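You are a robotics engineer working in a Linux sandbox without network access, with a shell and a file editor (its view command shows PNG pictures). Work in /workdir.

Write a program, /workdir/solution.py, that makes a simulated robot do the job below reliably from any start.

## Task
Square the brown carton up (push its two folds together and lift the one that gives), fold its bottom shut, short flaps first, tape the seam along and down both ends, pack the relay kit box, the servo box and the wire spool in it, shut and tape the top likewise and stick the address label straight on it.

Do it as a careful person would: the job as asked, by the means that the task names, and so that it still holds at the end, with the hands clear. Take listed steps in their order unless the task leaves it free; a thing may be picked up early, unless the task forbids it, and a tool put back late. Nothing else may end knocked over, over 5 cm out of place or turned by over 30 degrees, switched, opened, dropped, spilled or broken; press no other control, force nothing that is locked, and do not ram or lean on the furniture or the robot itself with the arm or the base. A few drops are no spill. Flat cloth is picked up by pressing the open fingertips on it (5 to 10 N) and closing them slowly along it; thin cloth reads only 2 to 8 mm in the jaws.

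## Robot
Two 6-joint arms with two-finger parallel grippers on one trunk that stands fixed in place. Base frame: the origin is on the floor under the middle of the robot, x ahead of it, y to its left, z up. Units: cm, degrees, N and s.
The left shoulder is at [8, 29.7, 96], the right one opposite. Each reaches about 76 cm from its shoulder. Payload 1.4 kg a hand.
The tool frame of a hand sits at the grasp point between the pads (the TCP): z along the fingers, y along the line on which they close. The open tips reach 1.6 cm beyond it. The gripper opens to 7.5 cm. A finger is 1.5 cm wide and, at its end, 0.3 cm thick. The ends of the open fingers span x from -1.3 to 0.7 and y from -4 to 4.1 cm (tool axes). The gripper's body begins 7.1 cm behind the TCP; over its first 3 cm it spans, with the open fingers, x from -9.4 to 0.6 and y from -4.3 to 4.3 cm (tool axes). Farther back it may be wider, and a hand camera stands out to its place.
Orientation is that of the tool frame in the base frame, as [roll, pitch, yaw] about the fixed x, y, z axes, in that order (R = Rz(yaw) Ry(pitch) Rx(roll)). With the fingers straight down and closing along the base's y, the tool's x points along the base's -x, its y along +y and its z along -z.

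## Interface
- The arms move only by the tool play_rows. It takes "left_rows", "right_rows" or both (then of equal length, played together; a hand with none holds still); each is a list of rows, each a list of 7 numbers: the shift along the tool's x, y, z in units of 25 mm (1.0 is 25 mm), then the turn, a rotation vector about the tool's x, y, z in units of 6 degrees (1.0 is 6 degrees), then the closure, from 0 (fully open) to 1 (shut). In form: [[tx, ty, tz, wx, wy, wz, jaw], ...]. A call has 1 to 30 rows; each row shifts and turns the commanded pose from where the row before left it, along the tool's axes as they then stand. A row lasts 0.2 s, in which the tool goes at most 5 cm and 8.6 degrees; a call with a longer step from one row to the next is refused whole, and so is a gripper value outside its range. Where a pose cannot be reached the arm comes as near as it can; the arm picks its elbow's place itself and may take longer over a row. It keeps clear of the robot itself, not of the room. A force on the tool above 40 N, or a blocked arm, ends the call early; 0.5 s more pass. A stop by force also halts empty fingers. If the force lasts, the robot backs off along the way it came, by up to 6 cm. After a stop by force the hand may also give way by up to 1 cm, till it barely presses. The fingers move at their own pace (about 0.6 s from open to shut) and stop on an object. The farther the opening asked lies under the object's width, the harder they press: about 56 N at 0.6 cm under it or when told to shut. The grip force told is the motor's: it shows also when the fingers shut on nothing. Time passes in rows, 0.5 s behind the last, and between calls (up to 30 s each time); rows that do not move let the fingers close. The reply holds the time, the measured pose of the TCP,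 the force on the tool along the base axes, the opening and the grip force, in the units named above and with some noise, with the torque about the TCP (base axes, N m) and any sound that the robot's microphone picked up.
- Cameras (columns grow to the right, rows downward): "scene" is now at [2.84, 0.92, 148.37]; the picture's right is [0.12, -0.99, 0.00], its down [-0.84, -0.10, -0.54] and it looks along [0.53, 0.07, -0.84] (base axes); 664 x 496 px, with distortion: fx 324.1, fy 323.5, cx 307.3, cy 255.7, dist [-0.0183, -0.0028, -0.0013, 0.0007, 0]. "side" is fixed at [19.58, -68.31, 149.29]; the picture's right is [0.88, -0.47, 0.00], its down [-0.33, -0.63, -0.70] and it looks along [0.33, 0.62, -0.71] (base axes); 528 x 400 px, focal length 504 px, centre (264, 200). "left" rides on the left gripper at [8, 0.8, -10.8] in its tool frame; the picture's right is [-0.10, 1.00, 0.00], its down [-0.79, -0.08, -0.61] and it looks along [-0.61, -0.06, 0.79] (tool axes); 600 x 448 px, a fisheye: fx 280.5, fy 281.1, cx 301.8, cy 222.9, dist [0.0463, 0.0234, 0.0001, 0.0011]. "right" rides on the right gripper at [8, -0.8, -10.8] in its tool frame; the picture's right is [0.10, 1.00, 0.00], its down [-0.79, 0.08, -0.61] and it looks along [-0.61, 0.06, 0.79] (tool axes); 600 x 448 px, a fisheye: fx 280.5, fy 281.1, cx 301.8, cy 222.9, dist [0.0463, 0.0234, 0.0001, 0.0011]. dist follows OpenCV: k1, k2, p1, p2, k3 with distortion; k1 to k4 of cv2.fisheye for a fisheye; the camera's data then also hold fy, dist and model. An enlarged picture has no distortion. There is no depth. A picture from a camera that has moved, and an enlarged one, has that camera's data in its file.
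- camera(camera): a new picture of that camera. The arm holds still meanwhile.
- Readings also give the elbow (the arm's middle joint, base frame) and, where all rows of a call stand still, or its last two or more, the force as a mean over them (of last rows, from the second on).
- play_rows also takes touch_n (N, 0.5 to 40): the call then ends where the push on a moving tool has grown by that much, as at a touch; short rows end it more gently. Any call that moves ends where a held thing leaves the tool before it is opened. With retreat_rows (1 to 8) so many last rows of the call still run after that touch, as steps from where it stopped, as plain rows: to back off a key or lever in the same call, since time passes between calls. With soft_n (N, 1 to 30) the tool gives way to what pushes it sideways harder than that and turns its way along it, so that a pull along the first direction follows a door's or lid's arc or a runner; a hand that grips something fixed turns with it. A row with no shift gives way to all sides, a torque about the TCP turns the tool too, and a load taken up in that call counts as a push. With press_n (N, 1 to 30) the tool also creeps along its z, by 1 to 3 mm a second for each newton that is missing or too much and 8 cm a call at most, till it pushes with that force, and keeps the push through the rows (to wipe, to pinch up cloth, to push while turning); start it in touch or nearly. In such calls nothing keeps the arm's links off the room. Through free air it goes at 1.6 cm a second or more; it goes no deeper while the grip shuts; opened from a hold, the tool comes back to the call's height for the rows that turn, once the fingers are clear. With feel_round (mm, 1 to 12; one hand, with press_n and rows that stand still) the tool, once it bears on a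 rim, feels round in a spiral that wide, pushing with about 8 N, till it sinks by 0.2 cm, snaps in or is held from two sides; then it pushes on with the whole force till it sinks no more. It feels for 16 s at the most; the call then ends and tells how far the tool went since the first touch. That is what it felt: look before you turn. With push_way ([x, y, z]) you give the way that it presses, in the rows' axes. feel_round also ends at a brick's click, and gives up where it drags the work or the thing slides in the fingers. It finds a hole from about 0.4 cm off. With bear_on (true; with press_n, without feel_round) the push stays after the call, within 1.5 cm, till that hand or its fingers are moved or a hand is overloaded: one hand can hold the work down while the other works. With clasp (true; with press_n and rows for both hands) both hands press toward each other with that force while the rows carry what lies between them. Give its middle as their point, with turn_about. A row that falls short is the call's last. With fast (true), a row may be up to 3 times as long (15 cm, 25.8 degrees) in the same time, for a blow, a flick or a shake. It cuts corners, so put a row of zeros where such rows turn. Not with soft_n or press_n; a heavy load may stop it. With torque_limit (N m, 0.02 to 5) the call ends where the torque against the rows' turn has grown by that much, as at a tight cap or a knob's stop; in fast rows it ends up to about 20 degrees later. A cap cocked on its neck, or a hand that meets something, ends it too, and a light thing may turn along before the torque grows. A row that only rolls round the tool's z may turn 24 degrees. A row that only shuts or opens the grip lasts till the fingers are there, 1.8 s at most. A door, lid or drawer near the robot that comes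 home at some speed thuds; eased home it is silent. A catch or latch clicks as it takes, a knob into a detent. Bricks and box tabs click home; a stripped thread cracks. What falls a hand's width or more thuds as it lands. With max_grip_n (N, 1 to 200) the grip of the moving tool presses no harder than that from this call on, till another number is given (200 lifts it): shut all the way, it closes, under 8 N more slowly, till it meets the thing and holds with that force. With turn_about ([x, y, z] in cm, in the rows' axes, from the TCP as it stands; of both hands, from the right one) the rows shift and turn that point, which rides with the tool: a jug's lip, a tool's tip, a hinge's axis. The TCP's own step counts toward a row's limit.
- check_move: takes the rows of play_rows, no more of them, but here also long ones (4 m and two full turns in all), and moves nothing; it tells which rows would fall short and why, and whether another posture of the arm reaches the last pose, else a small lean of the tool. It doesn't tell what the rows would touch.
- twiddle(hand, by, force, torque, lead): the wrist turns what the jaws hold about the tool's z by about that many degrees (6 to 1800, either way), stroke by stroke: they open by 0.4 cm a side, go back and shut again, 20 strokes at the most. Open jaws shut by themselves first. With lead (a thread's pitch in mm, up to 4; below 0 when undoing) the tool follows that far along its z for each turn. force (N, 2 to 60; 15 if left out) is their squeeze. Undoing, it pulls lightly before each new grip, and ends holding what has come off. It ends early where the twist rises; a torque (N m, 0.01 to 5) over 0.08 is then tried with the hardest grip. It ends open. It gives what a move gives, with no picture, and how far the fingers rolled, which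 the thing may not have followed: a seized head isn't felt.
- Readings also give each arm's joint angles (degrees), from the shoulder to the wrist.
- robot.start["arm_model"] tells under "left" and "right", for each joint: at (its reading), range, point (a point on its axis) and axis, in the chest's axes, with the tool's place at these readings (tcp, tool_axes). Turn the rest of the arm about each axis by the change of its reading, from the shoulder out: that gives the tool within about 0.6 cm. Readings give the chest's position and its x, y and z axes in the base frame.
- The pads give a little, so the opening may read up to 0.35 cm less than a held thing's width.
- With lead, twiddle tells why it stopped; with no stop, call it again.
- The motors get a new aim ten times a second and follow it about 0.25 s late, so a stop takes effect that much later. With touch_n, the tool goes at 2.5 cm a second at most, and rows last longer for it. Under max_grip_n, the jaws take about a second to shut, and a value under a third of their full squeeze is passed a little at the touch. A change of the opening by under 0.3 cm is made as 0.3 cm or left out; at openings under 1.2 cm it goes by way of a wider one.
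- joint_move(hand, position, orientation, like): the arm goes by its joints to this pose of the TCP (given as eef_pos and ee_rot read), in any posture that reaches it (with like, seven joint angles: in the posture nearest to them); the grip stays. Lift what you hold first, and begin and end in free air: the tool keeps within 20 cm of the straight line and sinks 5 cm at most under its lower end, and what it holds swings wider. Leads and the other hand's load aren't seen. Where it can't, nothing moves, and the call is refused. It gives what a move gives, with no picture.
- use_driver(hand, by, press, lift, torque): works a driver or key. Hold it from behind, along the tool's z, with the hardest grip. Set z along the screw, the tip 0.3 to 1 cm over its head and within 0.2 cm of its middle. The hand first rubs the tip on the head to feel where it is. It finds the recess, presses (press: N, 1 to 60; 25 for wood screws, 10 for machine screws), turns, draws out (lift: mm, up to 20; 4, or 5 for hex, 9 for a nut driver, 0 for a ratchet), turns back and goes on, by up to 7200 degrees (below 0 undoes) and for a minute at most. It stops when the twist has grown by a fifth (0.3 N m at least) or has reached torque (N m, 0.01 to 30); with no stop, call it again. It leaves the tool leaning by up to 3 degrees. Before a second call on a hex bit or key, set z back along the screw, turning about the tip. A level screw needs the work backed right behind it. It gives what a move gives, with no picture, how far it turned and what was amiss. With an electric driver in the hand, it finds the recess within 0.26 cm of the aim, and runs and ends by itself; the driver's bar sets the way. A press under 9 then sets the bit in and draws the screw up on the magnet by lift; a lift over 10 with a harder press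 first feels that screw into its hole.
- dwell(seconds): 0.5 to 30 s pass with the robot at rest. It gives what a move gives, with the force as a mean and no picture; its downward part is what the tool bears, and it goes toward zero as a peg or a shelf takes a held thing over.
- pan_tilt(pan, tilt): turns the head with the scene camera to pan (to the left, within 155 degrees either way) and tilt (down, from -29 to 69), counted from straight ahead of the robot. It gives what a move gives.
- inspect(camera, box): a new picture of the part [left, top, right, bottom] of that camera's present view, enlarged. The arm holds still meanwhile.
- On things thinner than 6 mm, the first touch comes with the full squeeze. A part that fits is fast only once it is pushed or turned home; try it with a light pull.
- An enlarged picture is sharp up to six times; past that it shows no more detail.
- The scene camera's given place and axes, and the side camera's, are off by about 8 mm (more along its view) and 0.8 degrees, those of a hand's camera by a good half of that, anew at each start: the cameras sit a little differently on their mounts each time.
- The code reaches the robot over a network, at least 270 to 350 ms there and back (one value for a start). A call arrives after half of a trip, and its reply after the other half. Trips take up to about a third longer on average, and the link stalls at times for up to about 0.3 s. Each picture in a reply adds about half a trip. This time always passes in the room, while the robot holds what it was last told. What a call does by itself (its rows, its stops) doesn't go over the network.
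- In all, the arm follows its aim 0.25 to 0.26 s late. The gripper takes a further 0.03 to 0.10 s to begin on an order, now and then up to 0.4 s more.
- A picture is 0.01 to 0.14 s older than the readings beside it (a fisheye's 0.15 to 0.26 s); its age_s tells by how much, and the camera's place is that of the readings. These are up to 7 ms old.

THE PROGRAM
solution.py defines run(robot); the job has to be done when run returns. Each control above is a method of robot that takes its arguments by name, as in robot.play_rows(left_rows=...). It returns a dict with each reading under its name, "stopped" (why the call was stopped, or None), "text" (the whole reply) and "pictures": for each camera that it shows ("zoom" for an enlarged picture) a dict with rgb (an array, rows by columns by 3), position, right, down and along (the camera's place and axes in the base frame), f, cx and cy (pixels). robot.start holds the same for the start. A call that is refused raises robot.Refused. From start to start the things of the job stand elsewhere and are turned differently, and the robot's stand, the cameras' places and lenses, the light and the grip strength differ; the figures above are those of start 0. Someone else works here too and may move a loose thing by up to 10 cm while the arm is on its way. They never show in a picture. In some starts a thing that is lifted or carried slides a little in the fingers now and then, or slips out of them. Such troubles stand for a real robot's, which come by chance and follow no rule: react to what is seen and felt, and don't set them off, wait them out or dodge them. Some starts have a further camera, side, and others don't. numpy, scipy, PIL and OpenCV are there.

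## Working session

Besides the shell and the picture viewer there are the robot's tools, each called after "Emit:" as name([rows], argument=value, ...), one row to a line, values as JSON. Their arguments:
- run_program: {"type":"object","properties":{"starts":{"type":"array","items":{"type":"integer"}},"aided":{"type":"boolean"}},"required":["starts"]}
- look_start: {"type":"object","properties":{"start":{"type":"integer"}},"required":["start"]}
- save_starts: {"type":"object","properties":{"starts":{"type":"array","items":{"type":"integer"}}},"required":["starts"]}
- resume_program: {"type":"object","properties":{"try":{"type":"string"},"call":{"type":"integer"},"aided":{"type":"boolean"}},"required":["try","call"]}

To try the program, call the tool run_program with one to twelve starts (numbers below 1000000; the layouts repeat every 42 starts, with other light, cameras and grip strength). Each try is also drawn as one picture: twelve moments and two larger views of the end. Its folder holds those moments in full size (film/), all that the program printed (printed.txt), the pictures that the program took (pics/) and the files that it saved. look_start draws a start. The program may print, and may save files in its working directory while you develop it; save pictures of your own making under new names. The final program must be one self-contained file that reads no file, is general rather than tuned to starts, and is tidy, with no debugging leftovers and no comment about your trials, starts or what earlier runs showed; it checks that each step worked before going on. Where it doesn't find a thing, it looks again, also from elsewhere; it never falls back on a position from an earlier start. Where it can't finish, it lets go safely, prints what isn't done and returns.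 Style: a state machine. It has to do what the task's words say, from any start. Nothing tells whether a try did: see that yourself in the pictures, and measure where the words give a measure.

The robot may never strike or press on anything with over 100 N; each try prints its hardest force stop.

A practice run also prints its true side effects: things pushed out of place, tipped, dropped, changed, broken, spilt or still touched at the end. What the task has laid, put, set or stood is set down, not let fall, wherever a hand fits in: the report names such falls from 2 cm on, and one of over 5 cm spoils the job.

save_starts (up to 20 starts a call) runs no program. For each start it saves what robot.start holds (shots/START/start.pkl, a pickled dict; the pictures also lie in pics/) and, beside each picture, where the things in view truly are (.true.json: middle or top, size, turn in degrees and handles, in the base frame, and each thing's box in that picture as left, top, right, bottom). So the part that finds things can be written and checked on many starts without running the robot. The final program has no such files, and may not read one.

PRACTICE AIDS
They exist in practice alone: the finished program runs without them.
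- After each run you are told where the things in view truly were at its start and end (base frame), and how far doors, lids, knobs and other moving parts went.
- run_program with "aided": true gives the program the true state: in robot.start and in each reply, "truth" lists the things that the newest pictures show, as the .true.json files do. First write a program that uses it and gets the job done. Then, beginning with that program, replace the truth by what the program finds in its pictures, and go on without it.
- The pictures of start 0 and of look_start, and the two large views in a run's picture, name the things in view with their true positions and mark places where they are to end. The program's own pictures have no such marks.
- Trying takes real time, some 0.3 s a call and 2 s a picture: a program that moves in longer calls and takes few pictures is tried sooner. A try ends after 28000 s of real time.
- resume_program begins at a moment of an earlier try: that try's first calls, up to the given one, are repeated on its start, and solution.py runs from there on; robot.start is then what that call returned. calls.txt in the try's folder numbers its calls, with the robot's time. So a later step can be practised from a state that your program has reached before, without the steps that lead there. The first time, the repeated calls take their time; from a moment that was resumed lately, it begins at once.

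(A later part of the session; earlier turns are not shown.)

```bash
cd /workdir && cat src/c_motion.py dev/d.py dev/ex.py
```

```text
# ---------------------------------------------------------------- moving the arms

class Arms:
    """Keeps the commanded poses, plans ways round obstacles and plays them as rows."""

    def __init__(self, robot, obstacles):
        self.robot, self.obstacles, self.reply = robot, obstacles, robot.start
        self.aim = {hand: self.pose(hand) for hand in HANDS}
        self.jaw = {hand: 0.0 for hand in HANDS}
        self.load = {hand: () for hand in HANDS}
        self.random = np.random.default_rng(0)

    def pose(self, hand):
        R = Rotation.from_euler('xyz', self.reply[hand + '_ee_rot'], degrees=True).as_matrix()
        return np.array(self.reply[hand + '_eef_pos']), R

    def point(self, hand, local=TIP):
        p, R = self.pose(hand)
        return p + R @ local

    def opening(self, hand):
        return self.reply[hand + '_grip_width']

    def balls(self, hand):
        return arm_balls(hand, inverse(hand, *self.pose(hand))[0], self.opening(hand), self.load[hand])

    def play(self, paths, jaws=None, jaws_over=(0, 0), **options):
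        """Plays lists of poses for one or both hands; the jaws change over the given share of them.

        Returns whether every row ran."""
        count = max(len(path) for path in paths.values())
        before, rows = dict(self.jaw), {}
        self.jaw.update(jaws or {})
        for hand, path in paths.items():
            paths[hand] = path = [self.aim[hand]] + path + path[-1:] * (count - len(path))
            jaw = np.interp(np.arange(1, count + 1) / count, np.add(jaws_over, [-1e-6, 0]), [before[hand], self.jaw[hand]])
            rows[hand] = [[*map(float, a[1].T @ (b[0] - a[0]) / 2.5), *map(float, rotvec(a[1].T @ b[1]) / 6), float(j)]
                          for a, b, j in zip(path, path[1:], jaw)]
            self.aim[hand] = path[-1]
        for first in range(0, count, 30):
            self.reply = self.robot.play_rows(**{h + '_rows': r[first:first + 30] for h, r in rows.items()}, **options)
            stopped = self.reply['stopped']
            if stopped or 'out of reach' in self.reply['text']:
                row = re.search(r'on the row (\d+)', stopped or '')
                for hand, path in paths.items():
                    self.aim[hand] = self.pose(hand)
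                    if row:
                        self.aim[hand] = self._stop_on(path, min(first + int(row.group(1)), count), self.aim[hand][0])
                return False
        return True

    @staticmethod
    def _stop_on(path, row, place):
        start, way = path[max(0, row - 4)][0], path[row][0] - path[max(0, row - 4)][0]
        return start + way * ((place - start) @ way) / max(way @ way, 1e-9), path[row][1]

    def follow(self, stations, step=2.5, jaws=None, **options):
        """Goes in straight lines through stations, each a dict of poses for the hands that move."""
        last, paths = dict(self.aim), {hand: [] for hand in stations[0]}
        for station in stations:
            count = max(steps_between(last[hand], station[hand], step, 3 * min(step, 2.5)) for hand in paths)
            for hand in paths:
                paths[hand] += between(last[hand], station[hand], count)
            last = station
        return self.play(paths, jaws, **options)

    def line(self, hand, *poses, jaw=None, **options):
        return self.follow([{hand: pose} for pose in poses], jaws=None if jaw is None else {hand: jaw}, **options)

    def shift(self, hand, by, **options):
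        return self.line(hand, (self.aim[hand][0] + by, self.aim[hand][1]), **options)

    def grip(self, hand, jaw, rows=4, **options):
        self.play({hand: [self.aim[hand]] * rows}, {hand: jaw}, **options)
        return self.opening(hand)

    def travel(self, hand, goal, jaw=None, room=2.0):
        """Goes to a pose by a way that keeps clear of everything."""
        opening = self.opening(hand) if jaw is None else max(self.opening(hand), 7.5 * (1 - jaw))
        end, spare = inverse(hand, *goal)
        if spare < 0:
            raise Failed('a pose is out of reach')
        for _ in range(3):
            way = self._find_way(hand, inverse(hand, *self.aim[hand])[0], end, opening, room)
            path = [self.aim[hand]]
            for a, b in zip(way, way[1:]):
                count = max(1, int(np.abs(np.radians(b - a) * LEVERS).max() / 6))
                while True:
                    poses = list(zip(*forward(hand, np.linspace(a, b, count + 1))[2:]))
                    if all(steps_between(u, v, 4.2, 8.2) == 1 for u, v in zip(poses, poses[1:])):
                        break
                    count += 1 + count // 6
                path += poses[1:] + poses[-1:]
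            late = 1 - 2 / max(len(path) - 1, 2)
            if self.play({hand: path[1:]}, None if jaw is None else {hand: jaw}, (late, late)):
                return
            room += 1
        raise Failed('the %s arm is blocked' % hand)

    def _find_way(self, hand, start, end, opening, room):
        boxes, other = self.obstacles() + [PLATE], self.balls(OTHER[hand])[TIP_BALLS::2] + vec(0, 0, 0, 1)

        def gaps(q):
            balls = arm_balls(hand, q, opening, self.load[hand])
            return np.stack([gap(balls, [box]) for box in boxes] + [ball_gap(balls, other)], -1)

        def sweep(a, b):
            return np.linalg.norm(np.radians(b - a) * LEVERS, axis=-1)

        ends = [(q, gaps(q) - 0.3) for q in (start, end)]

        def free(a, b):
            q = np.linspace(a, b, 2 + int(sweep(a, b) / 1.5))
            need = np.minimum(room, np.minimum(*[g + 0.1 * sweep(e, q)[:, None] for e, g in ends]))
            return bool((gaps(q) >= need).all())

        if free(start, end):
            return [start, end]
        trees = [[(start, None)], [(end, None)]]
        for attempt in range(1500):
            tree, opposite = trees[attempt % 2], trees[1 - attempt % 2]
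            root = tree[self.random.integers(len(tree))][0]
            target = root + self.random.normal(size=6) * vec(1, 1, 1, 1.5, 1.5, 2) * self.random.uniform(3, 25)
            if attempt < 8:
                p, R = forward(hand, tree[0][0])[2:]
                target = inverse(hand, p + (4 + 2 * attempt) * (Z if attempt % 4 < 2 else -R[:, 2]), R)[0]
            target = np.clip(target, LIMITS[:, 0] + 6, LIMITS[:, 1] - 6)
            target[2], target[4] = max(target[2], 30), np.clip(target[4], 15, 165)
            near = min(tree, key=lambda node: sweep(node[0], target))
            if not free(near[0], target):
                continue
            tree.append((target, near))
            meet = min(opposite, key=lambda node: sweep(node[0], target))
            if free(target, meet[0]):
                way = self._branch(tree[-1])[::-1] + self._branch(meet)
                way = way[::-1] if attempt % 2 else way
                short = [0]
                while short[-1] < len(way) - 1:
                    here = short[-1]
                    short.append(next(k for k in range(len(way) - 1, here, -1) if k == here + 1 or free(way[here], way[k])))
                return [way[k] for k in short]
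        raise Failed('no free way for the %s arm' % hand)

    @staticmethod
    def _branch(node):
        way = []
        while node:
            way.append(node[0])
            node = node[1]
        return way


def room_for(hand, p, R, boxes, opening=0.0, load=(), skip=0):
    """For candidate courses of poses (n, steps), how much room the tightest pose leaves (cm; 6 degrees of a joint count as 1)."""
    p = np.broadcast_to(p, np.broadcast_shapes(p.shape, R.shape[:-1]))
    q, spare = inverse(hand, p, R)
    room = np.minimum(spare, 82 - np.abs(q[..., 4] - 90)).min(-1) / 6
    good = np.flatnonzero(room > 0)
    for part in np.array_split(good, 1 + len(good) * q.shape[-2] // 3000):
        balls = arm_balls(hand, q[part], opening, load)[..., skip:, :]
        room[part] = np.minimum(room[part], gap(balls, boxes + [PLATE]).min(-1))
    return room


"""development helpers on top of prog.py"""
import sys,os,glob,pickle,time
sys.path[:0]=['/workdir/dev','/workdir/tools']
from prog import *
import prog, cam as _cam
np.set_printoptions(precision=2,suppress=True,linewidth=170,legacy='1.25')
A=vec
def startno():
    m=re.search(r'start(\d+)',os.getcwd()); return int(m.group(1)) if m else 0
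def sig(r): return np.r_[r['time_s']/5,r['left_eef_pos'],r['right_eef_pos'],r['left_grip_width'],r['right_grip_width']]
def saved(r):
    best=(.6,None)
    for f in sorted(glob.glob('/workdir/runs/*_start%d/state2.pkl'%startno())):
        with open(f,'rb') as fh:
            while True:
                try: e=pickle.load(fh)
                except EOFError: break
                d=np.abs(e[0]-sig(r)).max()
                if d<=best[0]+1e-6: best=(d,e[1])
    return best[1]
ENV11=dict(table=Box([55,-10,64],[30,60,10]),feeder=Box([57.5,12.5,77.8],[7.2,6,3.8]),roll=Box([49.1,-43.6,77],[5.3,5.3,3],corner=5.3),handle=Box([36.6,-47.2,76.5],[6.3,1.1,2.5]),
 nose=Box([57,-47,77],[4.5,3,2.8]),relay=Box([50.6,24.2,75.5],[4.1,2.6,1.5],rz(-28)),servo=Box([30.6,17.1,75.7],[3.2,2.3,1.7],rz(8)),spool=Box([39.3,26,75.6],[2.6,2.6,1.6]),
 leaflet=Box([80,-21,84],[10,21,10]),wall=Box([40,70,100],[100,12,100]))
class Dev(Arms):
    def __init__(s,robot):
        s.env=dict(ENV11); s.mem={}; s.n=0
        Arms.__init__(s,robot,lambda:list(s.env.values()))
        s.jaw={h:(1.0 if s.reply[h+'_grip_force']>3 else float(np.clip(1-s.opening(h)/7.5,0,1))) for h in HANDS}
        if s.reply['time_s']>0:
            e=saved(s.reply)
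            if e: s.aim,s.jaw,s.load,s.env,s.mem=e
            else: print('NO SAVED STATE')
    def play(s,paths,jaws=None,*a,**kw):
        for h,P in paths.items():
            m=inverse(h,np.array([p for p,_ in P]),np.array([R for _,R in P]))[1].min()
            if m<1: print('MARGIN',h,round(m,1))
        ok=Arms.play(s,paths,jaws,*a,**kw)
        if not ok and 'as was asked' not in (s.reply['stopped'] or ''): print('STOP',(s.reply['stopped'] or [l for l in s.reply['text'].split('\n') if 'reach' in l][0])[:170])
        for l in s.reply['text'].split('\n'):
            if 'sound' in l or 'hear' in l: print('  |',l[:150])
        with open('state2.pkl','ab') as f: pickle.dump((sig(s.reply),(s.aim,s.jaw,s.load,s.env,s.mem)),f)
        return ok
    def show(s,tag,hands=HANDS):
        for h in ([hands] if isinstance(hands,str) else hands):
            p,R=s.pose(h); c,C=s.aim[h]
            print(tag,h[0],'t=%.0f'%s.reply['time_s'],'tip',s.point(h),'err',p-c,rotvec(R@C.T).round(1),'F',s.reply[h+'_force'],'w',s.opening(h))
    def truth(s,tag,cams=('scene',),full=(),quiet=False):
        T={}
        for c in cams:
            s.pic=s.robot.camera(camera=c)
            for t in s.pic.get('truth',[]): T[t['name']]=t
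        o=tag
        for n,t in sorted(T.items()):
            if 'now' in t and abs(t['now'])>1.5 and n not in('brown carton back wall','brown carton right wall'): o+=' %s:%.0f'%(''.join(w[0] for w in n.split()[2:]),t['now'])
        l,r=T.get('brown carton left wall'),T.get('brown carton right wall')
        if l and r:
            c=(np.array(l['centre'])+r['centre'])/2; d=unit(np.array(l['centre'])-r['centre']); a=unit(np.array(l['axis']))
            o+=' c %s ax %s L %.0f Lz %.2f'%(c.round(1),a,heading(d),d[2]); s.mem['c']=(c,a,d)
            Rb=np.c_[a,d,np.cross(a,d)]; s.env['carton']=Box(c,[12.7,10.9,7.9],Rb)
        elif 'brown carton' in T: o+=' C %s'%T['brown carton']['centre']
        known=('brown carton','relay','servo','wire','address','label f','leaflet','red tape gun')
        for n,t in T.items():
            if not n.startswith(known) or (full and n.startswith(full)): o+='\n     '+' '.join(str(v) for k,v in t.items() if k not in('box','size'))
        if not quiet: print(o)
        s.T=T; s.mem['T']=T; return s.mem.get('c')
    def zoom(s,c,P,rad):
        pic=s.robot.camera(camera=c)['pictures'][c]
        u=_cam.project(pic,np.array(P,float)); r=rad*pic['f']/np.linalg.norm(np.array(P)-pic['position']); Hh,W=pic['rgb'].shape[:2]
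        return s.robot.inspect(camera=c,box=[int(v) for v in [max(0,u[0]-r),max(0,u[1]-r*.75),min(W,u[0]+r),min(Hh,u[1]+r*.75)]])
from d import *
def others(b): return [v for k,v in b.env.items() if k!='carton']
def park(b,hands=HANDS):
    for h in hands: b.travel(h,tip_at(A(32,28*SIGN[h],101),pointing(-20*SIGN[h],60)))
def yaw_by_flap(b,c1,psi1,ks=(0,90,180,270),ztop=99.1):
    c,a,d=b.truth('pre',quiet=True); psi0=heading(-d)
    t=np.linspace(0,1,5); F=rz(psi0+(psi1-psi0)*t); Cc=c+(A(*c1,c[2])-c)*t[:,None]
    best=(-9,)
    for h in HANDS:
        k,al,lean,fl=grid(ks,(-3,0,3),range(-60,61,10),(0,180))
        half=np.where(k%180==0,10.8,7.8); G=rz(k-90)
        P=(G@np.stack([al,half,0*k+ztop-1.7-c[2]],-1)[...,None])[...,0]; Rl=G@ry(lean)@DOWN@rz(fl)
        p=Cc[None]+np.einsum('tij,nj->nti',F,P); R=F[None]@Rl[:,None]
        r=np.minimum(np.minimum(room_for(h,p,R,others(b),3),room_for(h,p[:,:1],R[:,:1],[b.env['carton']],3,skip=22)),2)-np.abs(lean)/100; i=r.argmax(); print(h,r[i],k[i],al[i],lean[i],fl[i])
        if r[i]>best[0]: best=(r[i],h,p[i],R[i])
    _,h,p,R=best
    b.travel(h,(p[0]-4.5*R[0][:,2],R[0]),jaw=.5); b.line(h,(p[0],R[0]),step=1.5); b.grip(h,1)
    b.line(h,*zip(p+[0,0,.2],R),step=1.5); b.grip(h,.6); b.line(h,(p[-1]-4*R[-1][:,2]+[0,0,2],R[-1])); b.mem['c']=(Cc[-1],a,-rz(psi1)@X); b.env['carton']=Box(Cc[-1],[10.9,7.9,12.7],rz(psi1)); return b.truth('yawed')
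def arc(hinge,n,ang,r=5.5):
    ang=np.array(ang,float)[:,None]; return hinge+r*(cos(ang)*Z-sin(ang)*n)+.4*(cos(ang)*n+sin(ang)*Z)
def choose(b,h,P,n,boxes,lean=.3):
    yaw,pit,roll=grid(range(-180,180,15),range(30,91,10),range(-90,91,30)); R=pointing(yaw,pit,roll)
    ok=R[:,:,2]@n<-lean; yaw,pit,roll,R=yaw[ok],pit[ok],roll[ok],R[ok]
    r=room_for(h,P[None]-(R@TIP)[:,None],R[:,None],others(b)+boxes,0,skip=8)
    i=r.argmax(); print(h,round(r[i],1),yaw[i],pit[i],roll[i]); return R[i]
BETA=20; UG=3.
def gripR(beta=BETA,flip=-1):
    z=A(sin(beta),0,-cos(beta)); y=A(0,flip,0); return np.c_[np.cross(y,z),y,z]
GB=np.array([(x,0,0,2) for x in (-4.5,-1.5)]+[(12.6+3*cos(a),3.2+3*sin(a),0,2.9) for a in range(0,360,60)]+[(19.5,-1,0,2.6),(23.45,-2.2,1.5,1.3),(23.45,-2.2,-1.5,1.3)],float)
def gload(): return np.c_[(GB[:,:3]-[UG,0,0])@gripR(),GB[:,3]]
ROLLER=A(23.45-UG,-2.2,0)@gripR(); COG=A(12-UG,1.5,0)@gripR()
def gunG(psi,e): return rz(psi)@ry(e)@rx(90)
def gun(P,psi,e): R=gunG(psi,e)@gripR(); return A(*P)-R@ROLLER,R
def gcmd(P,psi,e,f=(0,0,0),W=4.2):
    return pressing('right',pressing('right',gun(P,psi,e),[0,0,W],COG),f,ROLLER)
def gtrue(b):
    t=b.T.get('red tape gun')
    if not t: return None
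    d=np.array(t['centre'])-t['handles'][0]; e=np.degrees(np.arctan2(-d[2],np.hypot(d[0],d[1])))+10.8
    return np.array(t['handles'][0])+gunG(t['yaw'],e)@A(23.45,-2.2,0),t['yaw'],round(e),t['tilt']
def gmeas(b):
    p,R=b.pose('right'); G=R@gripR().T; return p+R@ROLLER,round(heading(np.cross(Z,G[:,2]))),round(np.degrees(np.arctan2(-G[2,0],G[2,1]))),round(np.degrees(np.arcsin(G[2,2])))
def get_gun(b):
    h='right'; roll=A(49.1,-43.6,76.6); P=lambda yaw:(roll+rz(yaw)@A(-9.2,-3.2,0),pointing(yaw,90))
    p,R=P(2); b.travel(h,(p+[0,0,6],R),jaw=.2); b.line(h,(p,R),step=1.5); b.grip(h,1)
    b.line(h,*[(P(y)[0]+[0,0,.5],P(y)[1]) for y in (2,20,40,57)],step=1.5); b.line(h,P(57)); b.grip(h,.2); b.shift(h,[0,0,8])
    for k in ('roll','handle','nose'): b.env.pop(k)
    b.truth('turned',('scene','side'),quiet=True); t=b.T.get('red tape gun',dict(yaw=53,handles=[[44.5,-55.2,76.9]])); G=rz(t['yaw']+4); p=np.array(t['handles'][0])+G@[2.8,-.3,-.2]; R=G@gripR()
    b.travel(h,(p-7*R[:,2],R)); b.line(h,(p,R),step=1.5); print('gun',b.grip(h,1)); b.load[h]=gload(); b.shift(h,[0,0,10],step=1.5)

def panel(hinge,n,ang,half,ln=7.5):
    u=cos(ang)*Z-sin(ang)*n; w=np.cross(Z,n); return Box(hinge+u*ln/2,[half,ln/2,.17],np.c_[w,u,np.cross(w,u)])
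def choose2(b,h,hinge,n,half,angs,r,boxes):
    yaw,pit,roll=grid(range(-180,180,15),range(30,91,10),range(-105,106,15)); R=pointing(yaw,pit,roll); sc=np.full(len(R),3.); P=arc(hinge,n,angs,r)
    for x,an in zip(P,angs):
        k=np.flatnonzero(sc>0); p=(x-R[k]@TIP)[:,None]; B=others(b)+boxes+[panel(hinge,n,an,half)]
        q,m=inverse(h,p[:,0],R[k]); ok=m>0; sc[k[~ok]]=-1; k=k[ok]; S=arm_balls(h,q[ok])
        sc[k]=np.minimum.reduce([sc[k],m[ok]/6,gap(S[:,22:],B),3*gap(S[:,8:22],B)+.5])
    i=sc.argmax(); print(h,round(sc[i],1),yaw[i],pit[i],roll[i]); return R[i]
def fold_long(b,ztop=91.5):
    c,a,d=b.truth('pre',quiet=True); top=A(c[0],c[1],ztop); w=np.cross(Z,d); w*=np.sign(w[1])
    H={h:top+SIGN[h]*w*7.6+[0,0,.25] for h in HANDS}; N={h:SIGN[h]*w for h in HANDS}; R={}
    for h in HANDS:
        B=[Box(top+[0,0,-5],[10.5,7.5,5],np.c_[d,w,Z]),Box(top-N[h]*11,[30,10,40],np.c_[d,w,Z])]
        R[h]=choose2(b,h,H[h],N[h],10.5,[-20,0,45,90],5,B)
        b.travel(h,tip_at(arc(H[h],N[h],[-20])[0]+N[h],R[h]),jaw=1)
    def go(*ang,**k): b.follow([{h:tip_at(arc(H[h],N[h],[x],5)[0],R[h]) for h in HANDS} for x in ang],step=1.2,**k)
    go(-5,20); go(45); b.truth('45'); b.show('45'); go(70,88,96); b.robot.dwell(seconds=15); b.truth('long down'); b.show('down'); go(60,30,0); b.truth('long back')

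def pinch(b,s,ztop=91.5,wd=2.2,hold=3):
    c,a,d=b.truth('pre',quiet=True); w=np.cross(Z,d); top=A(c[0],c[1],ztop); F=np.c_[d,w,Z]; n=s*d; hinge=top+n*10.6; best=(-9,)
    longs=[Box(top+k*7.65*w+[0,0,-1],[10.5,.2,8.7],F) for k in (1,-1)]
    for h in HANDS:
        off,lean,fl=grid(np.arange(-5,5.1,.5),range(-25,26,5),(0,180)); R=F@rx(lean)@DOWN@rz(90+fl)
        P=np.stack([hinge-n*1.8+[0,0,3],hinge-n*1.8+[0,0,-3],hinge-n*.7+[0,0,-3]]); p=P[None]+off[:,None,None]*w-(R@TIP)[:,None]
        r=room_for(h,p,R[:,None],others(b)+longs,7); i=r.argmax()
        if r[i]>best[0]: best=(r[i],h,p[i],R[i],off[i],lean[i],fl[i])
    r,h,p,R=best[:4]; print(h,r,best[4:])
    b.travel(h,(p[0]+[0,0,5],R),jaw=.05) if inverse(h,p[0]+[0,0,5],R)[1]>0 else b.travel(h,(p[0],R),jaw=.05)
    b.line(h,(p[0],R),(p[1],R),step=1.2); b.truth('in')
    b.line(h,(p[2],R),step=.15,jaw=1-wd/7.5,jaws_over=(0,1)); b.robot.dwell(seconds=hold); b.truth('pinched'); b.show('p',h)
    b.line(h,(p[1],R),step=.3,jaw=.05,jaws_over=(0,1)); b.line(h,(p[0]+[0,0,1],R),step=1.5); b.truth('out')

def gtrue(b):
    t=b.T.get('red tape gun')
    if not t: return None
    H=np.array(t['handles'][0]); d=np.array(t['centre'])-H; G0=b.pose('right')[1]@gripR().T
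    def res(v):
        G=turn(v)@G0; hd=A(cos(t['yaw']),sin(t['yaw']),0)
        return np.r_[(G@A(9.4,1.8,0)-d)/.05,(G[2,2]-cos(t['tilt']))/.006,np.cross(hd,G[:,0])[2]/.006,v/10]
    G=turn(optimize.least_squares(res,np.zeros(3)).x)@G0
    return H+G@A(23.45,-2.94,0),round(heading(np.cross(Z,G[:,2]))),round(np.degrees(np.arctan2(-G[2,0],G[2,1]))),round(np.degrees(np.arcsin(G[2,2])))

def put_gun(b,yaw=57,H=(44.5,-55.2,76.9)):
    h='right'; G=rz(yaw); p=A(*H)+G@[2.8,-.3,-.2]; R=G@gripR(); up=lambda z,W=4.2:pressing(h,(p+[0,0,z],R),[0,0,W],COG)
    b.travel(h,up(9)); b.line(h,up(2.5),step=1.); b.line(h,up(0,2),up(-.2,0),step=.4); b.show('gun down',h); b.grip(h,.2); b.load[h]=(); b.line(h,(p-8*R[:,2],R),step=1.5)
    b.truth('gun',('scene','side'),quiet=True); t=b.T.get('red tape gun'); print(t)
    if t:
        G=rz(t['yaw']); H=np.array(t['handles'][0]); b.env.update(roll=Box(H+G@A(12.6,3.2,0),[5.3,5.3,3],corner=5.3),handle=Box(H,[6.3,1.1,2.5],G),nose=Box(H+G@A(20.5,-1,0),[4.5,3,2.8],G))
```

```bash
cd /workdir && for r in 020 028 043 046 048 049; do echo "#### $r"; cat runs/${r}_start11/solution.py; done; cat tools/build.py dev/mock.py dev/lay.py tools/cam.py
```

```text
#### 020
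import sys; sys.path.insert(0,'/workdir/dev')
from lib0 import *
from coll import *
TIP=np.array([0,0,1.6])
def face(d,tip,tilt,lean=30):
    R=mat([d*tilt,0,0])@mat([0,-lean,0])@frame([0,0,-1],[-1,0,0]); return np.array(tip)-R@TIP,R
def aim(tip,yaw,pitch,roll=0):
    R=mat([0,0,yaw])@mat([0,pitch-90,0])@frame([0,0,-1],[1,0,0])@mat([0,0,roll]); return np.array(tip)-R@TIP,R
def aim(tip,yaw,pitch,roll=0):
    R=mat([0,0,yaw])@mat([0,pitch-90,0])@frame([0,0,-1],[-1,0,0])@mat([0,0,180+roll]); return np.array(tip)-R@TIP,R
def aim(tip,yaw,pitch,roll=0):
    R=mat([0,0,yaw])@mat([0,pitch-90,0])@RPY([180,0,180])@mat([0,0,roll]); return np.array(tip)-R@TIP,R
def run(robot):
    b=Bot(robot)
    def tp(h): return b.pose(h)[0]+b.pose(h)[1]@TIP
    rel(b,'left',[0,1,3]); b.go('left',*aim([27,4,82],-30,45,90))
    b.go('left',*aim([30,-5,78],-30,45,90)); b.go('left',*aim([35,-6.5,76],-30,45,90))
    touch(b,'left',[0,0,-1],3,8); b.show('pin',['left'])
    b.go('right',*face(1,[36,-34,88],8,20))
    rel(b,'left',[-8,-6,0],step=1); T=tr(b,'dragged')
    rel(b,'left',[0,0,-.6]); b.show('pin',['left'])
    c=T['brown carton']['centre']; B=np.array([c[0],c[1]-10.5,74.3])
    def arc(t): return B+15.5*np.array([0,-np.cos(np.radians(t)),np.sin(np.radians(t))])+[0,0,-1.2]
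    b.go('right',*face(1,arc(60)+[0,-2,0],8,20))
    for t in (70,90,105,120):
        b.go('right',*face(1,arc(t),8,20),step=1); tr(b,'%d %s'%(t,b.r['right_force']))
    for t in (135,150,160):
        b.go('right',*face(1,B+14*np.array([0,-np.cos(np.radians(t)),np.sin(np.radians(t))])+[0,-.4,0],8,20),step=1); tr(b,'%d %s'%(t,b.r['right_force']))
        if b.r['stopped']: break
    b.go('right',*face(1,arc(60)+[0,-2,3],8,20),step=1.5); tr(b,'free')
if __name__=='__main__':
    print(aim([0,0,0],0,45)[1],RPY([180,0,180]))
    for p in ([27,4,82],[35,-6.5,74.4],[27,-12.5,74.4]): print(clear('left',*aim(p,-30,45,90),0,ENV11),clear('left',*aim(p,-30,45,-90),0,ENV11))
#### 028
import sys; sys.path.insert(0,'/workdir/dev')
from d import *
def C(h,c,phi,half,t,side=45,p0=35,roll=-45):
    s=SIGN[h]; return tip_at(A(*c)+rz(phi)@Y*s*half,rz(phi)@ry(p0+t)@pointing(-s*side,0,s*roll))
def run(robot):
    b=Dev(robot); b.jaw={h:1. for h in HANDS}
    c,a,d=b.truth('start'); phi=heading(d)-90
    def both(*S,**k): b.follow([{h:C(h,*s) for h in HANDS} for s in S],**k)
    def W(): return round(np.linalg.norm(b.point('left')-b.point('right')),2)
    for h in HANDS: t=time.time(); b.travel(h,C(h,c+[0,0,3],phi,14,0)); print(time.time()-t)
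    both((c+[0,0,.3],phi,12,0)); b.truth('near')
    both((c+[0,0,.3],phi,9.3,0),step=.5); b.truth('sq %s'%W()); b.show('sq')
    c1=A(43,-12,90.5)
    both((c1,-8,9.3,0),step=1.5); b.truth('lift %s'%W()); b.show('lift')
    for t in (25,50,75):
        both((c1,-8,9.3,t-12),(c1,-8,9.3,t),step=1.5); b.truth('rot%d %s'%(t,W()))
    both((A(43,-12,86.5),-8,9.3,75),step=1); b.truth('down'); b.show('down')
    both((A(43,-12,86.5),-8,13,75),step=1); b.truth('free')
    both((A(40,-12,96),-8,16,55)); b.truth('free')
#### 043
import sys; sys.path.insert(0,'/workdir/dev')
from ex import *
def run(robot):
    b=Dev(robot); c,a,d=b.mem['c']; psi=heading(-d); w=np.cross(Z,-d); top=A(c[0],c[1],92.2)
    def rep(tag,pic=False):
        b.truth(tag,('side',)); g=gtrue(b); m=gmeas(b); L=lambda P:A((P-top)@d,(P-top)@w,P[2]-92.2)
        print('    true',g and (L(g[0]),g[1:]),'meas',L(m[0]),m[1:],b.reply['right_force'])
        if pic: b.zoom('side',m[0]+[0,0,1],12)
    def G(s,z,e,f=(0,0,0),**k):
        t=np.clip((80-e)/30,0,1.5); off=A(-.6,1.3,-.7)*(1-t)+A(-1.4,.1,-1.3)*t-1.5*w
        b.line('right',gcmd(top+s*d+[0,0,z]-off,psi+2,e-3,f),**k)
    G(-16,-4,92,step=1)
    b.shift('left',[0,0,8],step=1); b.truth('up')
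    R=pointing(psi-35,35); P=top+6.3*d
    b.line('left',tip_at(P+[0,0,6],R)); b.line('left',tip_at(P+[0,0,2.5],R),step=.7); b.truth('2.5'); b.show('','left')
    b.line('left',tip_at(P+[0,0,.5],R),step=.4,jaw=.35,jaws_over=(0,1)); b.truth('.5'); b.show('','left')
    for f in (6,12,18):
        b.line('left',pressing('left',tip_at(P+[0,0,.5],R),[0,0,-f]),step=.4); b.truth('f%d'%f); b.show('','left')
    robot.camera(camera='left')
    G(-14,-4.5,92,step=1); rep('ready')
    G(-12.1,-4.5,92,4*d,step=.5); rep('press',1)
    G(-12.1,-.5,92,4*d,step=.5); rep('up')
    G(-12.1,1.5,85,3*d,step=.5); rep('edge',1)
    G(-10,2,70,step=.5); rep('over')
    G(-9.5,1.2,55,[0,0,-6],step=.5); rep('down',1)
    G(-5,1.2,50,[0,0,-8],step=.7); rep('top',1)
    G(-1,1.2,50,[0,0,-8],step=.7); rep('top',1); b.zoom('scene',top,16)
#### 046
import sys; sys.path.insert(0,'/workdir/dev')
from ex import *
def run(robot):
    b=Dev(robot); c,a,d=A(46.6,-14,86.6),Z,-rz(-43)@X; psi=heading(-d); w=np.cross(Z,-d); top=A(c[0],c[1],92.1)
    L=lambda P:A((P-top)@d,(P-top)@w,P[2]-92.1); M=lambda:L(gmeas(b)[0])
    def rep(tag,pic=False):
        b.truth(tag,('side',)); g=gtrue(b); m=gmeas(b)
        print('    true',g and (L(g[0]),g[1:]),'meas',L(m[0]),m[1:],b.reply['right_force'])
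        if pic: b.zoom('side',m[0]+[0,0,1],14)
    def C(s,z,e,f=(0,0,0)):  # measured coordinates
        return gcmd(top+s*d+[0,0,z]+1.0*w,psi+2,e-3,f)
    def G(*a,**k): b.line('right',C(*a),**k)
    G(-14,-4,92,7*d,step=.5); rep('press'); s0=M()[0]
    G(s0,-1.5,92,7*d,step=.5); rep('up'); s0=M()[0]; z=-1.5
    for k in range(15):
        z+=.3; G(s0,z,92,5*d,step=.5); print(round(z,1),M())
        if M()[0]>s0+1.6: break
    s,_,z=M(); G(s+.5,z,90,[0,0,-6],step=.5); rep('down',1); z=M()[2]
    G(-3,z,80,[0,0,-7],step=.7); rep('top'); b.zoom('side',top-10.8*d-[0,0,3],7)
    R=pointing(psi-35,35); P=top+6.3*d
    b.line('left',tip_at(P+[0,0,.5],R),step=.5); b.line('left',tip_at(P+[0,0,3],R),step=.5)
    R2=pointing(psi-50,25,-40); P2=top+6*d+6*w
    b.line('left',tip_at(P2+[0,0,3],R2),step=1.,jaw=1); b.line('left',pressing('left',tip_at(P2+[0,0,.5],R2),[0,0,-15]),step=.5); rep('side')
    G(7,z+1,30,[0,0,-8],step=.7); rep('top'); s=7; z0=M()[2]
    for k in range(15):
        s+=.5; G(s,z0,30,[0,0,-8],step=.5); print(s,M())
        if M()[2]<z0-.8: break
    s,_,z=M(); G(s,z0-2.6,30,step=.5); rep('off')
    G(s,z0-2.8,30,-7*d,step=.5); rep('wall',1); s=M()[0]
    G(s,z0-7,30,-7*d,step=.5); rep('wall',1)
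    for e in (36,42,48,54):
        G(s,z0-7,e,-5*d,step=.5); rep('cut%d'%e)
    b.shift('right',6*d+[0,0,4],step=1); b.shift('right',[0,0,8]); b.line('left',tip_at(P2+[0,0,.5],R2),step=.5); b.shift('left',[0,0,5])
    b.env['carton']=Box(c+[0,0,-3.5],[10.9,7.9,9.2],rz(psi))
    b.travel('left',tip_at(A(32,28,101),pointing(-20,60)))
    b.travel('right',gun(A(50,-42,88),-30,60))
    b.zoom('scene',top-[0,0,3],17)
#### 048
import sys; sys.path.insert(0,'/workdir/dev')
from ex import *
def run(robot):
    b=Dev(robot); h='left'
    b.travel('right',tip_at(A(45,-48,92),pointing(-20,60)))
    b.env['feeder']=Box([58.9,12.5,77.8],[5.1,6,3.8])
    R=pointing(0,22,90); P=A(49.8+1.7,12.5,81.5-.2)
    if inverse(h,*tip_at(P,R))[1]<inverse(h,*tip_at(P,pointing(0,22,-90)))[1]: R=pointing(0,22,-90)
    def rep(tag,c=('side',)):
        b.truth(tag,('side','scene'),quiet=True); print(tag,b.T.get('address label')); b.show(tag,h)
        for k in c: b.zoom(k,b.point(h)+[4,0,-1],10) if k!='left' else robot.camera(camera=k)
    b.line(h,tip_at(P-[5,0,0],R),jaw=.35)
    b.line(h,tip_at(P,R),step=.5); rep('in',('side','left'))
    b.grip(h,1); rep('shut',('side','left'))
    b.shift(h,[-1,0,1.],step=.5); rep('lift',('side',))
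    b.shift(h,[-3,0,3],step=.5); rep('pull',('side',))
    b.shift(h,[-3,0,5],step=.7); rep('off',('side','left'))
#### 049
import sys; sys.path.insert(0,'/workdir/dev')
from ex import *
def run(robot):
    b=Dev(robot); h='left'; psi=-40; d=-rz(psi)@X; w=np.cross(Z,-d); top=A(47.6,-14,92.1)
    L=lambda P:A((P-top)@d,(P-top)@w,P[2]-92.1)
    roll=90*np.sign(b.aim[h][1][:,1]@pointing(0,22,90)[:,1])
    def rep(tag,c=('scene',)):
        b.truth(tag,('scene',),quiet=True); t=b.T.get('address label'); print(tag,t and (L(np.array(t['centre'])),t['yaw']+90-psi,t['tilt'],np.array(t['foot_top_z'])-92.1),'tip',L(b.point(h)),'r',L(b.point('right')))
        for k in c: b.zoom(k,top+3*w,12) if k!='left' else robot.camera(camera=k)
    T=lambda s,z,pit=22:tip_at(top+s*d+3*w+[0,0,z],pointing(psi,pit,roll))
    b.shift(h,[-3,0,11]); b.line(h,T(1.8,9),step=1.5); rep('hover')
    b.line(h,T(1.8,6),step=.5); rep('touch')
    b.line(h,T(3,4,24),step=.5); rep('4')
    b.line(h,T(3.7,2,26),T(3.95,.3,28),step=.5); rep('down',('scene','left'))
    R=pointing(30,55,0); P=lambda s,ww,z:tip_at(top+s*d+ww*w+[0,0,z],R)
    b.env['carton']=Box(top-[0,0,9],[10.9,7.9,9],rz(psi))
    b.travel('right',P(-4,3,4),jaw=1); b.line('right',P(-4,3,.3),step=.5); b.line('right',pressing('right',P(-4,3,.3),[0,0,-6]),step=.5); rep('pressed',())
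    b.line(h,T(3.95,.9,28),step=.15,jaw=.84,jaws_over=(0,1)); rep('open',('left',))
    b.line(h,T(8,1.5,28),step=.5); rep('out',('left',))
    b.line(h,T(12,6,28)); b.line('right',P(-4,3,4),step=.5); b.shift('right',[0,-14,2]);rep('free',('scene','left'))
import glob,sys
s=''.join(open(f).read() for f in sorted(glob.glob('/workdir/src/*.py'))).rstrip()+'\n'
open('/workdir/dev/prog.py','w').write(s)
if len(sys.argv)>1: open('/workdir/solution.py','w').write(s)
print(len(s.split('\n')),'lines')
"""dry run of solution.py from a saved state: python3 dev/mock.py RUNDIR [time_s]"""
import sys,os,pickle,runpy,json,glob,tempfile
sys.path.insert(0,'/workdir/dev')
import d
from d import *
run=sys.argv[1]; E=[]
with open(run+'/state2.pkl','rb') as fh:
    while True:
        try: E.append(pickle.load(fh))
        except EOFError: break
e=E[-1] if len(sys.argv)<3 else min(E,key=lambda e:abs(e[0][0]*5-float(sys.argv[2])))
T0=dict(e[1][4].get('T',{}))
class Robot:
    class Refused(Exception): pass
    def __init__(s):
        s.P=dict(e[1][0]); s.j=dict(e[1][1]); s.t=1; s.start=s.rep()
    def rep(s):
        r=dict(time_s=s.t,stopped=None,text='',pictures={})
        for h in HANDS:
            r[h+'_eef_pos']=list(s.P[h][0]); r[h+'_ee_rot']=list(Rotation.from_matrix(s.P[h][1]).as_euler('xyz',degrees=True)); r[h+'_grip_width']=7.5*(1-s.j[h]); r[h+'_grip_force']=0; r[h+'_force']=[0,0,0]; r[h+'_torque']=[0,0,0]
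        return r
    def play_rows(s,**k):
        for h in HANDS:
            for w in k.get(h+'_rows',[]):
                assert np.linalg.norm(w[:3])<=2.001 and np.linalg.norm(w[3:6])<=8.6/6,w
                p,R=s.P[h]; s.P[h]=(p+R@w[:3]*2.5,R@turn(np.array(w[3:6])*6)); s.j[h]=w[6]; s.t+=.2
        return s.rep()
    def dwell(s,seconds): return s.rep()
    def camera(s,camera): return dict(truth=[t for t in T0.values() if 'carton' not in t['name']],pictures={})
d.saved=lambda r:e[1]; d.Dev.zoom=lambda *a:None
if 'T' not in e[1][4]: e[1][4]['T']={}
os.chdir(tempfile.mkdtemp())
runpy.run_path('/workdir/solution.py')['run'](Robot())
"""true layouts from shots/"""
import json,glob,numpy as np
def things(s):
    T={}
    for c in ['scene','left','right','side']:
        try: d=json.load(open(f'/workdir/shots/{s}/pics/000_{c}.true.json'))
        except OSError: continue
        for t in d['things']: T.setdefault(t['name'],t)
    return T
import numpy as np, cv2, json
def load(f):
    c=json.load(open(f[:-4]+'.json')); c['rgb']=cv2.imread(f)[:,:,::-1].copy()
    return c
def axes(c): return np.array([c['right'],c['down'],c['along']],float)
def project(c,P):
    P=np.asarray(P,float); v=(P-np.array(c['position']))@axes(c).T
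    x,y,z=v[...,0],v[...,1],v[...,2]; m=c.get('model')
    if m=='fisheye':
        r=np.hypot(x,y); t=np.arctan2(r,z); k=c['dist']; t2=t*t
        s=t*(1+t2*(k[0]+t2*(k[1]+t2*(k[2]+t2*k[3]))))/np.maximum(r,1e-9); a,b=x*s,y*s
    else:
        z=np.maximum(z,1e-3); a,b=x/z,y/z
        if m=='radial':
            k1,k2,p1,p2,k3=c['dist']; r2=np.minimum(a*a+b*b,4); s=1+r2*(k1+r2*(k2+r2*k3))
            a,b=a*s+2*p1*a*b+p2*(r2+2*a*a),b*s+p1*(r2+2*b*b)+2*p2*a*b
    return np.stack([c['f']*a+c['cx'],c.get('fy',c['f'])*b+c['cy']],-1)
def rays(c,uv):
    uv=np.asarray(uv,float); a=(uv[...,0]-c['cx'])/c['f']; b=(uv[...,1]-c['cy'])/c.get('fy',c['f']); m=c.get('model')
    if m=='fisheye':
        d=np.hypot(a,b); t=d.copy(); k=c['dist']
        for _ in range(12):
            t2=t*t; t=0.5*t+0.5*d/(1+t2*(k[0]+t2*(k[1]+t2*(k[2]+t2*k[3]))))
        s=np.sin(t)/np.maximum(d,1e-9); v=np.stack([a*s,b*s,np.cos(t)],-1)
    else:
        x,y=a,b
        if m=='radial':
            k1,k2,p1,p2,k3=c['dist']
            for _ in range(6):
                r2=x*x+y*y; s=1+r2*(k1+r2*(k2+r2*k3))
                x,y=(a-2*p1*x*y-p2*(r2+2*x*x))/s,(b-p1*(r2+2*y*y)-2*p2*x*y)/s
        v=np.stack([x,y,np.ones_like(x)],-1)
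    v=v@axes(c); return v/np.linalg.norm(v,axis=-1,keepdims=True)
def onplane(c,uv,z):
    d=rays(c,uv); o=np.array(c['position']); return o+d*((z-o[2])/d[...,2])[...,None]
def ortho(c,z,x0,x1,y0,y1,ppc=20,grid=True):
    xs=np.arange(x1,x0,-1/ppc); ys=np.arange(y1,y0,-1/ppc)
    X,Y=np.meshgrid(xs,ys,indexing='ij'); uv=project(c,np.stack([X,Y,np.full_like(X,z)],-1)).astype(np.float32)
    im=cv2.remap(c['rgb'],uv[...,0],uv[...,1],cv2.INTER_LINEAR)[:,:,::-1].copy()
    if grid:
        g=grid if grid>1 else 2
        for x in range(int(np.ceil(x0/g))*g,int(x1)+1,g):
            r=int((x1-x)*ppc); cv2.putText(im,str(x),(0,r+4),0,0.35,(0,255,255),1)
            for y in range(int(np.ceil(y0/g))*g,int(y1)+1,g): cv2.circle(im,(int((y1-y)*ppc),r),1,(255,255,0),-1)
        for y in range(int(np.ceil(y0/g))*g,int(y1)+1,g): cv2.putText(im,str(y),(int((y1-y)*ppc)-8,10),0,0.35,(0,255,255),1)
    return im
```

View /workdir/start0/pics/000_scene.png

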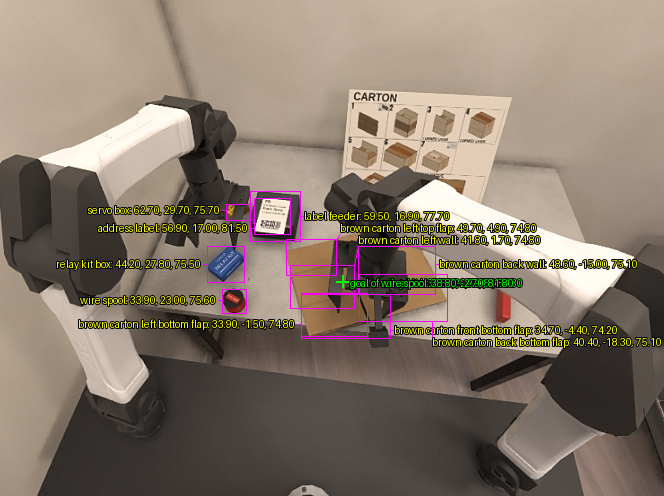

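View /workdir/runs/049_start11/film.png

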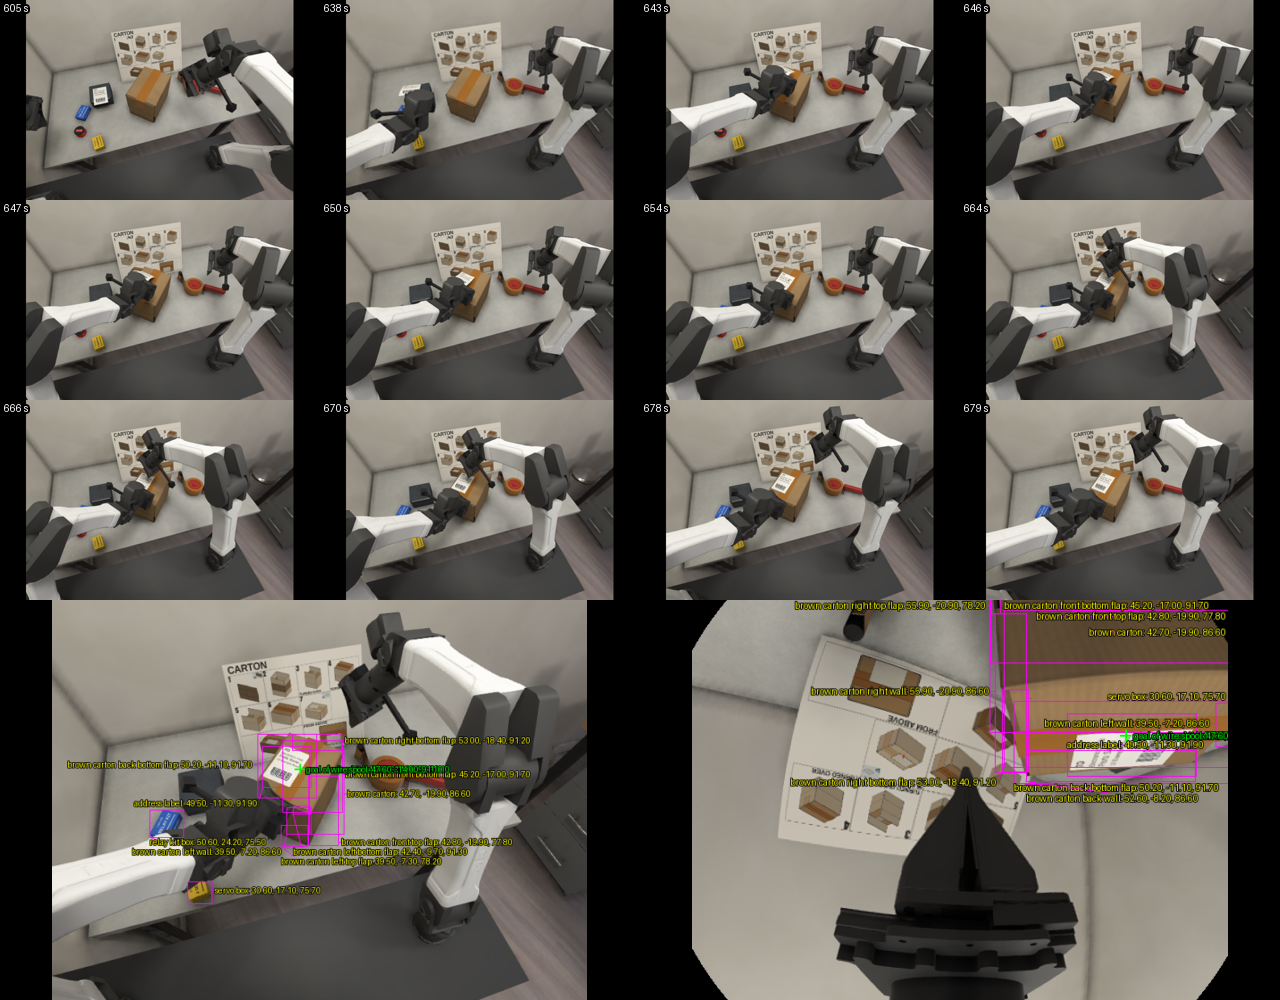

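```bash
cd /workdir && ls view | head -80; ls runs/004_start11/pics runs/005_start11/pics | head -40; for r in 018 019; do echo "#### $r"; cat runs/${r}_start11/solution.py; done; cat runs/019_start11/printed.txt | head -60
```

```text
m.png
runs/004_start11/pics:
000_left.json
000_left.png
000_right.json
000_right.png
000_scene.json
000_scene.png
000_side.json
000_side.png

runs/005_start11/pics:
000_left.json
000_left.png
000_right.json
000_right.png
000_scene.json
000_scene.png
000_side.json
000_side.png
005_scene.json
005_scene.png
006_zoom.json
006_zoom.png
007_zoom.json
007_zoom.png
008_zoom.json
008_zoom.png
009_zoom.json
009_zoom.png
010_zoom.json
010_zoom.png
011_zoom.json
011_zoom.png
012_zoom.json
012_zoom.png
013_zoom.json
013_zoom.png
014_zoom.json
014_zoom.png
#### 018
import sys; sys.path.insert(0,'/workdir/dev')
from lib0 import *
from coll import *
H=(('left',-1),('right',1))
TIP=np.array([0,0,1.6])
def face(d,tip,tilt,lean=30):
    R=mat([d*tilt,0,0])@mat([0,-lean,0])@frame([0,0,-1],[-1,0,0]); return np.array(tip)-R@TIP,R
def run(robot):
    b=Bot(robot); V=variant()
    robot.pan_tilt(pan=-15,tilt=58)
    tilt={'left':33,'right':{0:8,1:20}[V]}
    tip={'left':np.array([44.,3.3,76.]),'right':np.array([44.,-35.2,76.])}
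    def tp(h): return b.pose(h)[0]+b.pose(h)[1]@TIP
    b.play(*[b.line(h,*face(d,tip[h]+[0,0,8],tilt[h]),4,8) for h,d in H],1,1)
    b.play(*[b.line(h,*face(d,tip[h],tilt[h]),1.5) for h,d in H])
    z0={}
    for h,d in H:
        touch(b,h,[0,0,-1],3,10); z0[h]=tp(h)[2]
    print(z0); tip['left']=tp('left'); dz=.55
    for y in (-35,-34,-33,-32,-31.3):
        tip['right'][1:]=y,z0['right']+dz
        b.go('right',*face(1,tip['right'],tilt['right']),n=2); print(tp('left'),tp('right'),dq(b,'right'))
        dz+=.6*(z0['right']+.3-tp('right')[2])
    tip['right'][1]=tp('right')[1]
    def step(F,lift,n=3):
        b.play(*[b.line(h,*ff(h,*face(d,tip[h]+[0,0,lift*(d>0)],tilt[h]),[0,d*F*(1 if d>0 else .7),-3*(d<0)]),n=n) for h,d in H])
        T=[tp(h) for h,d in H]
        tr(b,'F%d %s %s gap %.2f F %s %s'%(F,T[0]-[0,0,z0['left']],T[1]-[0,0,z0['right']],T[0][1]-T[1][1],b.r['left_force'],b.r['right_force']))
        return b.r['stopped'] or T[0][1]-T[1][1]<32
    for s in [(6,0),(6,.8),(12,.8),(17,.8),(22,.8),(27,.8),(32,.8),(37,.8)]:
        if step(*s): break
if __name__=='__main__':
    print(clear('left',*face(-1,[44,3.3,74],33),0,ENV11))
    for t in (8,20): print(clear('right',*face(1,[44,-35.2,74],t),0,ENV11))
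#### 019
import sys; sys.path.insert(0,'/workdir/dev')
from lib0 import *
from coll import *
H=(('left',-1),('right',1))
TIP=np.array([0,0,1.6])
def face(d,tip,tilt,lean=30):
    R=mat([d*tilt,0,0])@mat([0,-lean,0])@frame([0,0,-1],[-1,0,0]); return np.array(tip)-R@TIP,R
def run(robot):
    b=Bot(robot); print(key(b.r))
    def tp(h): return b.pose(h)[0]+b.pose(h)[1]@TIP
    L=np.array([43.85,3.42,75.11]); C0=np.array([43.75,-32.24,74.6])
    b.cmd['left']=ff('left',*face(-1,L,33),[0,-32*.7,-3]); b.cmd['right']=ff('right',*face(1,C0+[0,0,.8],8),[0,32,0])
    def arc(t): return C0+15.2*np.array([0,1-np.cos(np.radians(t)),np.sin(np.radians(t))-.035])
    for t,F in ((6,14),(15,10),(30,7),(45,6),(60,5),(75,4),(90,3),(100,2),(110,2)):
        b.play(b.line('left',*ff('left',*face(-1,L,33),[0,-F*.7,-3]),n=4),b.line('right',*ff('right',*face(1,arc(t),8),[0,F,0]),n=4))
        tr(b,'%d %s %s F %s %s'%(t,tp('left'),tp('right')-arc(t),b.r['left_force'],b.r['right_force']))
    for t in (95,85,75,60,45):
        b.go('right',*face(1,arc(t)+[0,-.5,0],8),n=3); tr(b,'back %d'%t)
    robot.dwell(seconds=10); tr(b,'later')
/workdir/dev/state/30.9_42.96_3.77_42.70_-31.31.pkl
6 [43.79  3.37 75.21] [-0.12  0.64  0.1 ] F [1.1, 8.4, 3.9] [-1.6, -11.5, -2.5] rw:6.5 lw:6.5 C [45.0, -6.3, 74.2] yaw -92.0 tilt 0
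15 [43.8   3.44 75.16] [0.29 0.33 0.13] F [0.7, 7.5, 5.4] [1.1, -10.3, -3.5] rw:8.6 lw:8.6 C [45.1, -6.3, 74.8] yaw -91.0 tilt 3
30 [43.82  3.49 75.15] [ 0.79 -0.54  0.24] F [1.0, 7.7, 2.5] [0.0, -9.9, -2.5] lw:10.2 rw:10.2 C [45.3, -6.2, 75.7] yaw -91.0 tilt 8
45 [43.83  3.49 75.13] [0.72 0.19 0.3 ] F [5.3, 4.6, 2.4] [0.9, -4.0, -3.6] lw:45.8 rw:45.8 C [45.2, -6.4, 74.3] yaw -91.0 tilt 1
60 [43.87  3.59 75.1 ] [0.91 0.72 0.49] F [-3.1, 3.8, 5.9] [0.7, -3.9, -3.2] lw:63.9 rw:63.9 C [45.3, -6.4, 74.3] yaw -90.0 tilt 1
75 [43.84  3.56 75.09] [0.76 0.82 0.45] F [2.3, 3.2, 3.8] [-0.5, -3.1, -3.4] lw:79.5 rw:79.5 C [45.2, -6.5, 74.3] yaw -91.0 tilt 1
90 [43.86  3.59 75.09] [0.76 0.55 0.66] F [2.0, 3.8, 4.8] [-5.3, -4.5, -2.3] lw:92.5 rw:92.5 C [45.1, -6.6, 74.6] yaw -92.0 tilt 2
100 [43.86  3.58 75.1 ] [ 0.84 -0.25  0.54] F [-2.8, 6.1, 4.9] [-4.7, -6.3, -1.6] lw:106.7 rw:106.7 lbf:1.0 C [44.8, -8.3, 74.8] yaw -92.0 tilt 3
110 [43.87  3.61 75.08] [-0.07 -1.81 -0.  ] F [-1.9, 6.1, 3.3] [-5.9, -12.4, -1.1] lw:117.9 rw:117.9 lbf:1.0 C [44.5, -9.5, 74.8] yaw -95.0 tilt 3
back 95 lw:95.0 lbf:1.0 rw:95.0 C [45.2, -7.0, 74.2] yaw -93.0 tilt 0
back 85 lw:84.5 lbf:1.0 rw:84.5 C [45.2, -6.7, 74.2] yaw -93.0 tilt 0
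back 75 lw:74.8 rw:74.8 lbf:1.0 C [45.2, -6.7, 74.2] yaw -93.0 tilt 0
back 60 lw:60.0 rw:60.0 lbf:1.0 C [45.2, -6.7, 74.2] yaw -93.0 tilt 0
back 45 lw:60.0 lbf:1.0 rw:60.0 ftf:1.2 C [45.2, -6.7, 74.2] yaw -93.0 tilt 0
later lw:60.0 lbf:1.0 rw:60.0 ftf:1.2 C [45.2, -6.7, 74.2] yaw -93.0 tilt 0
```

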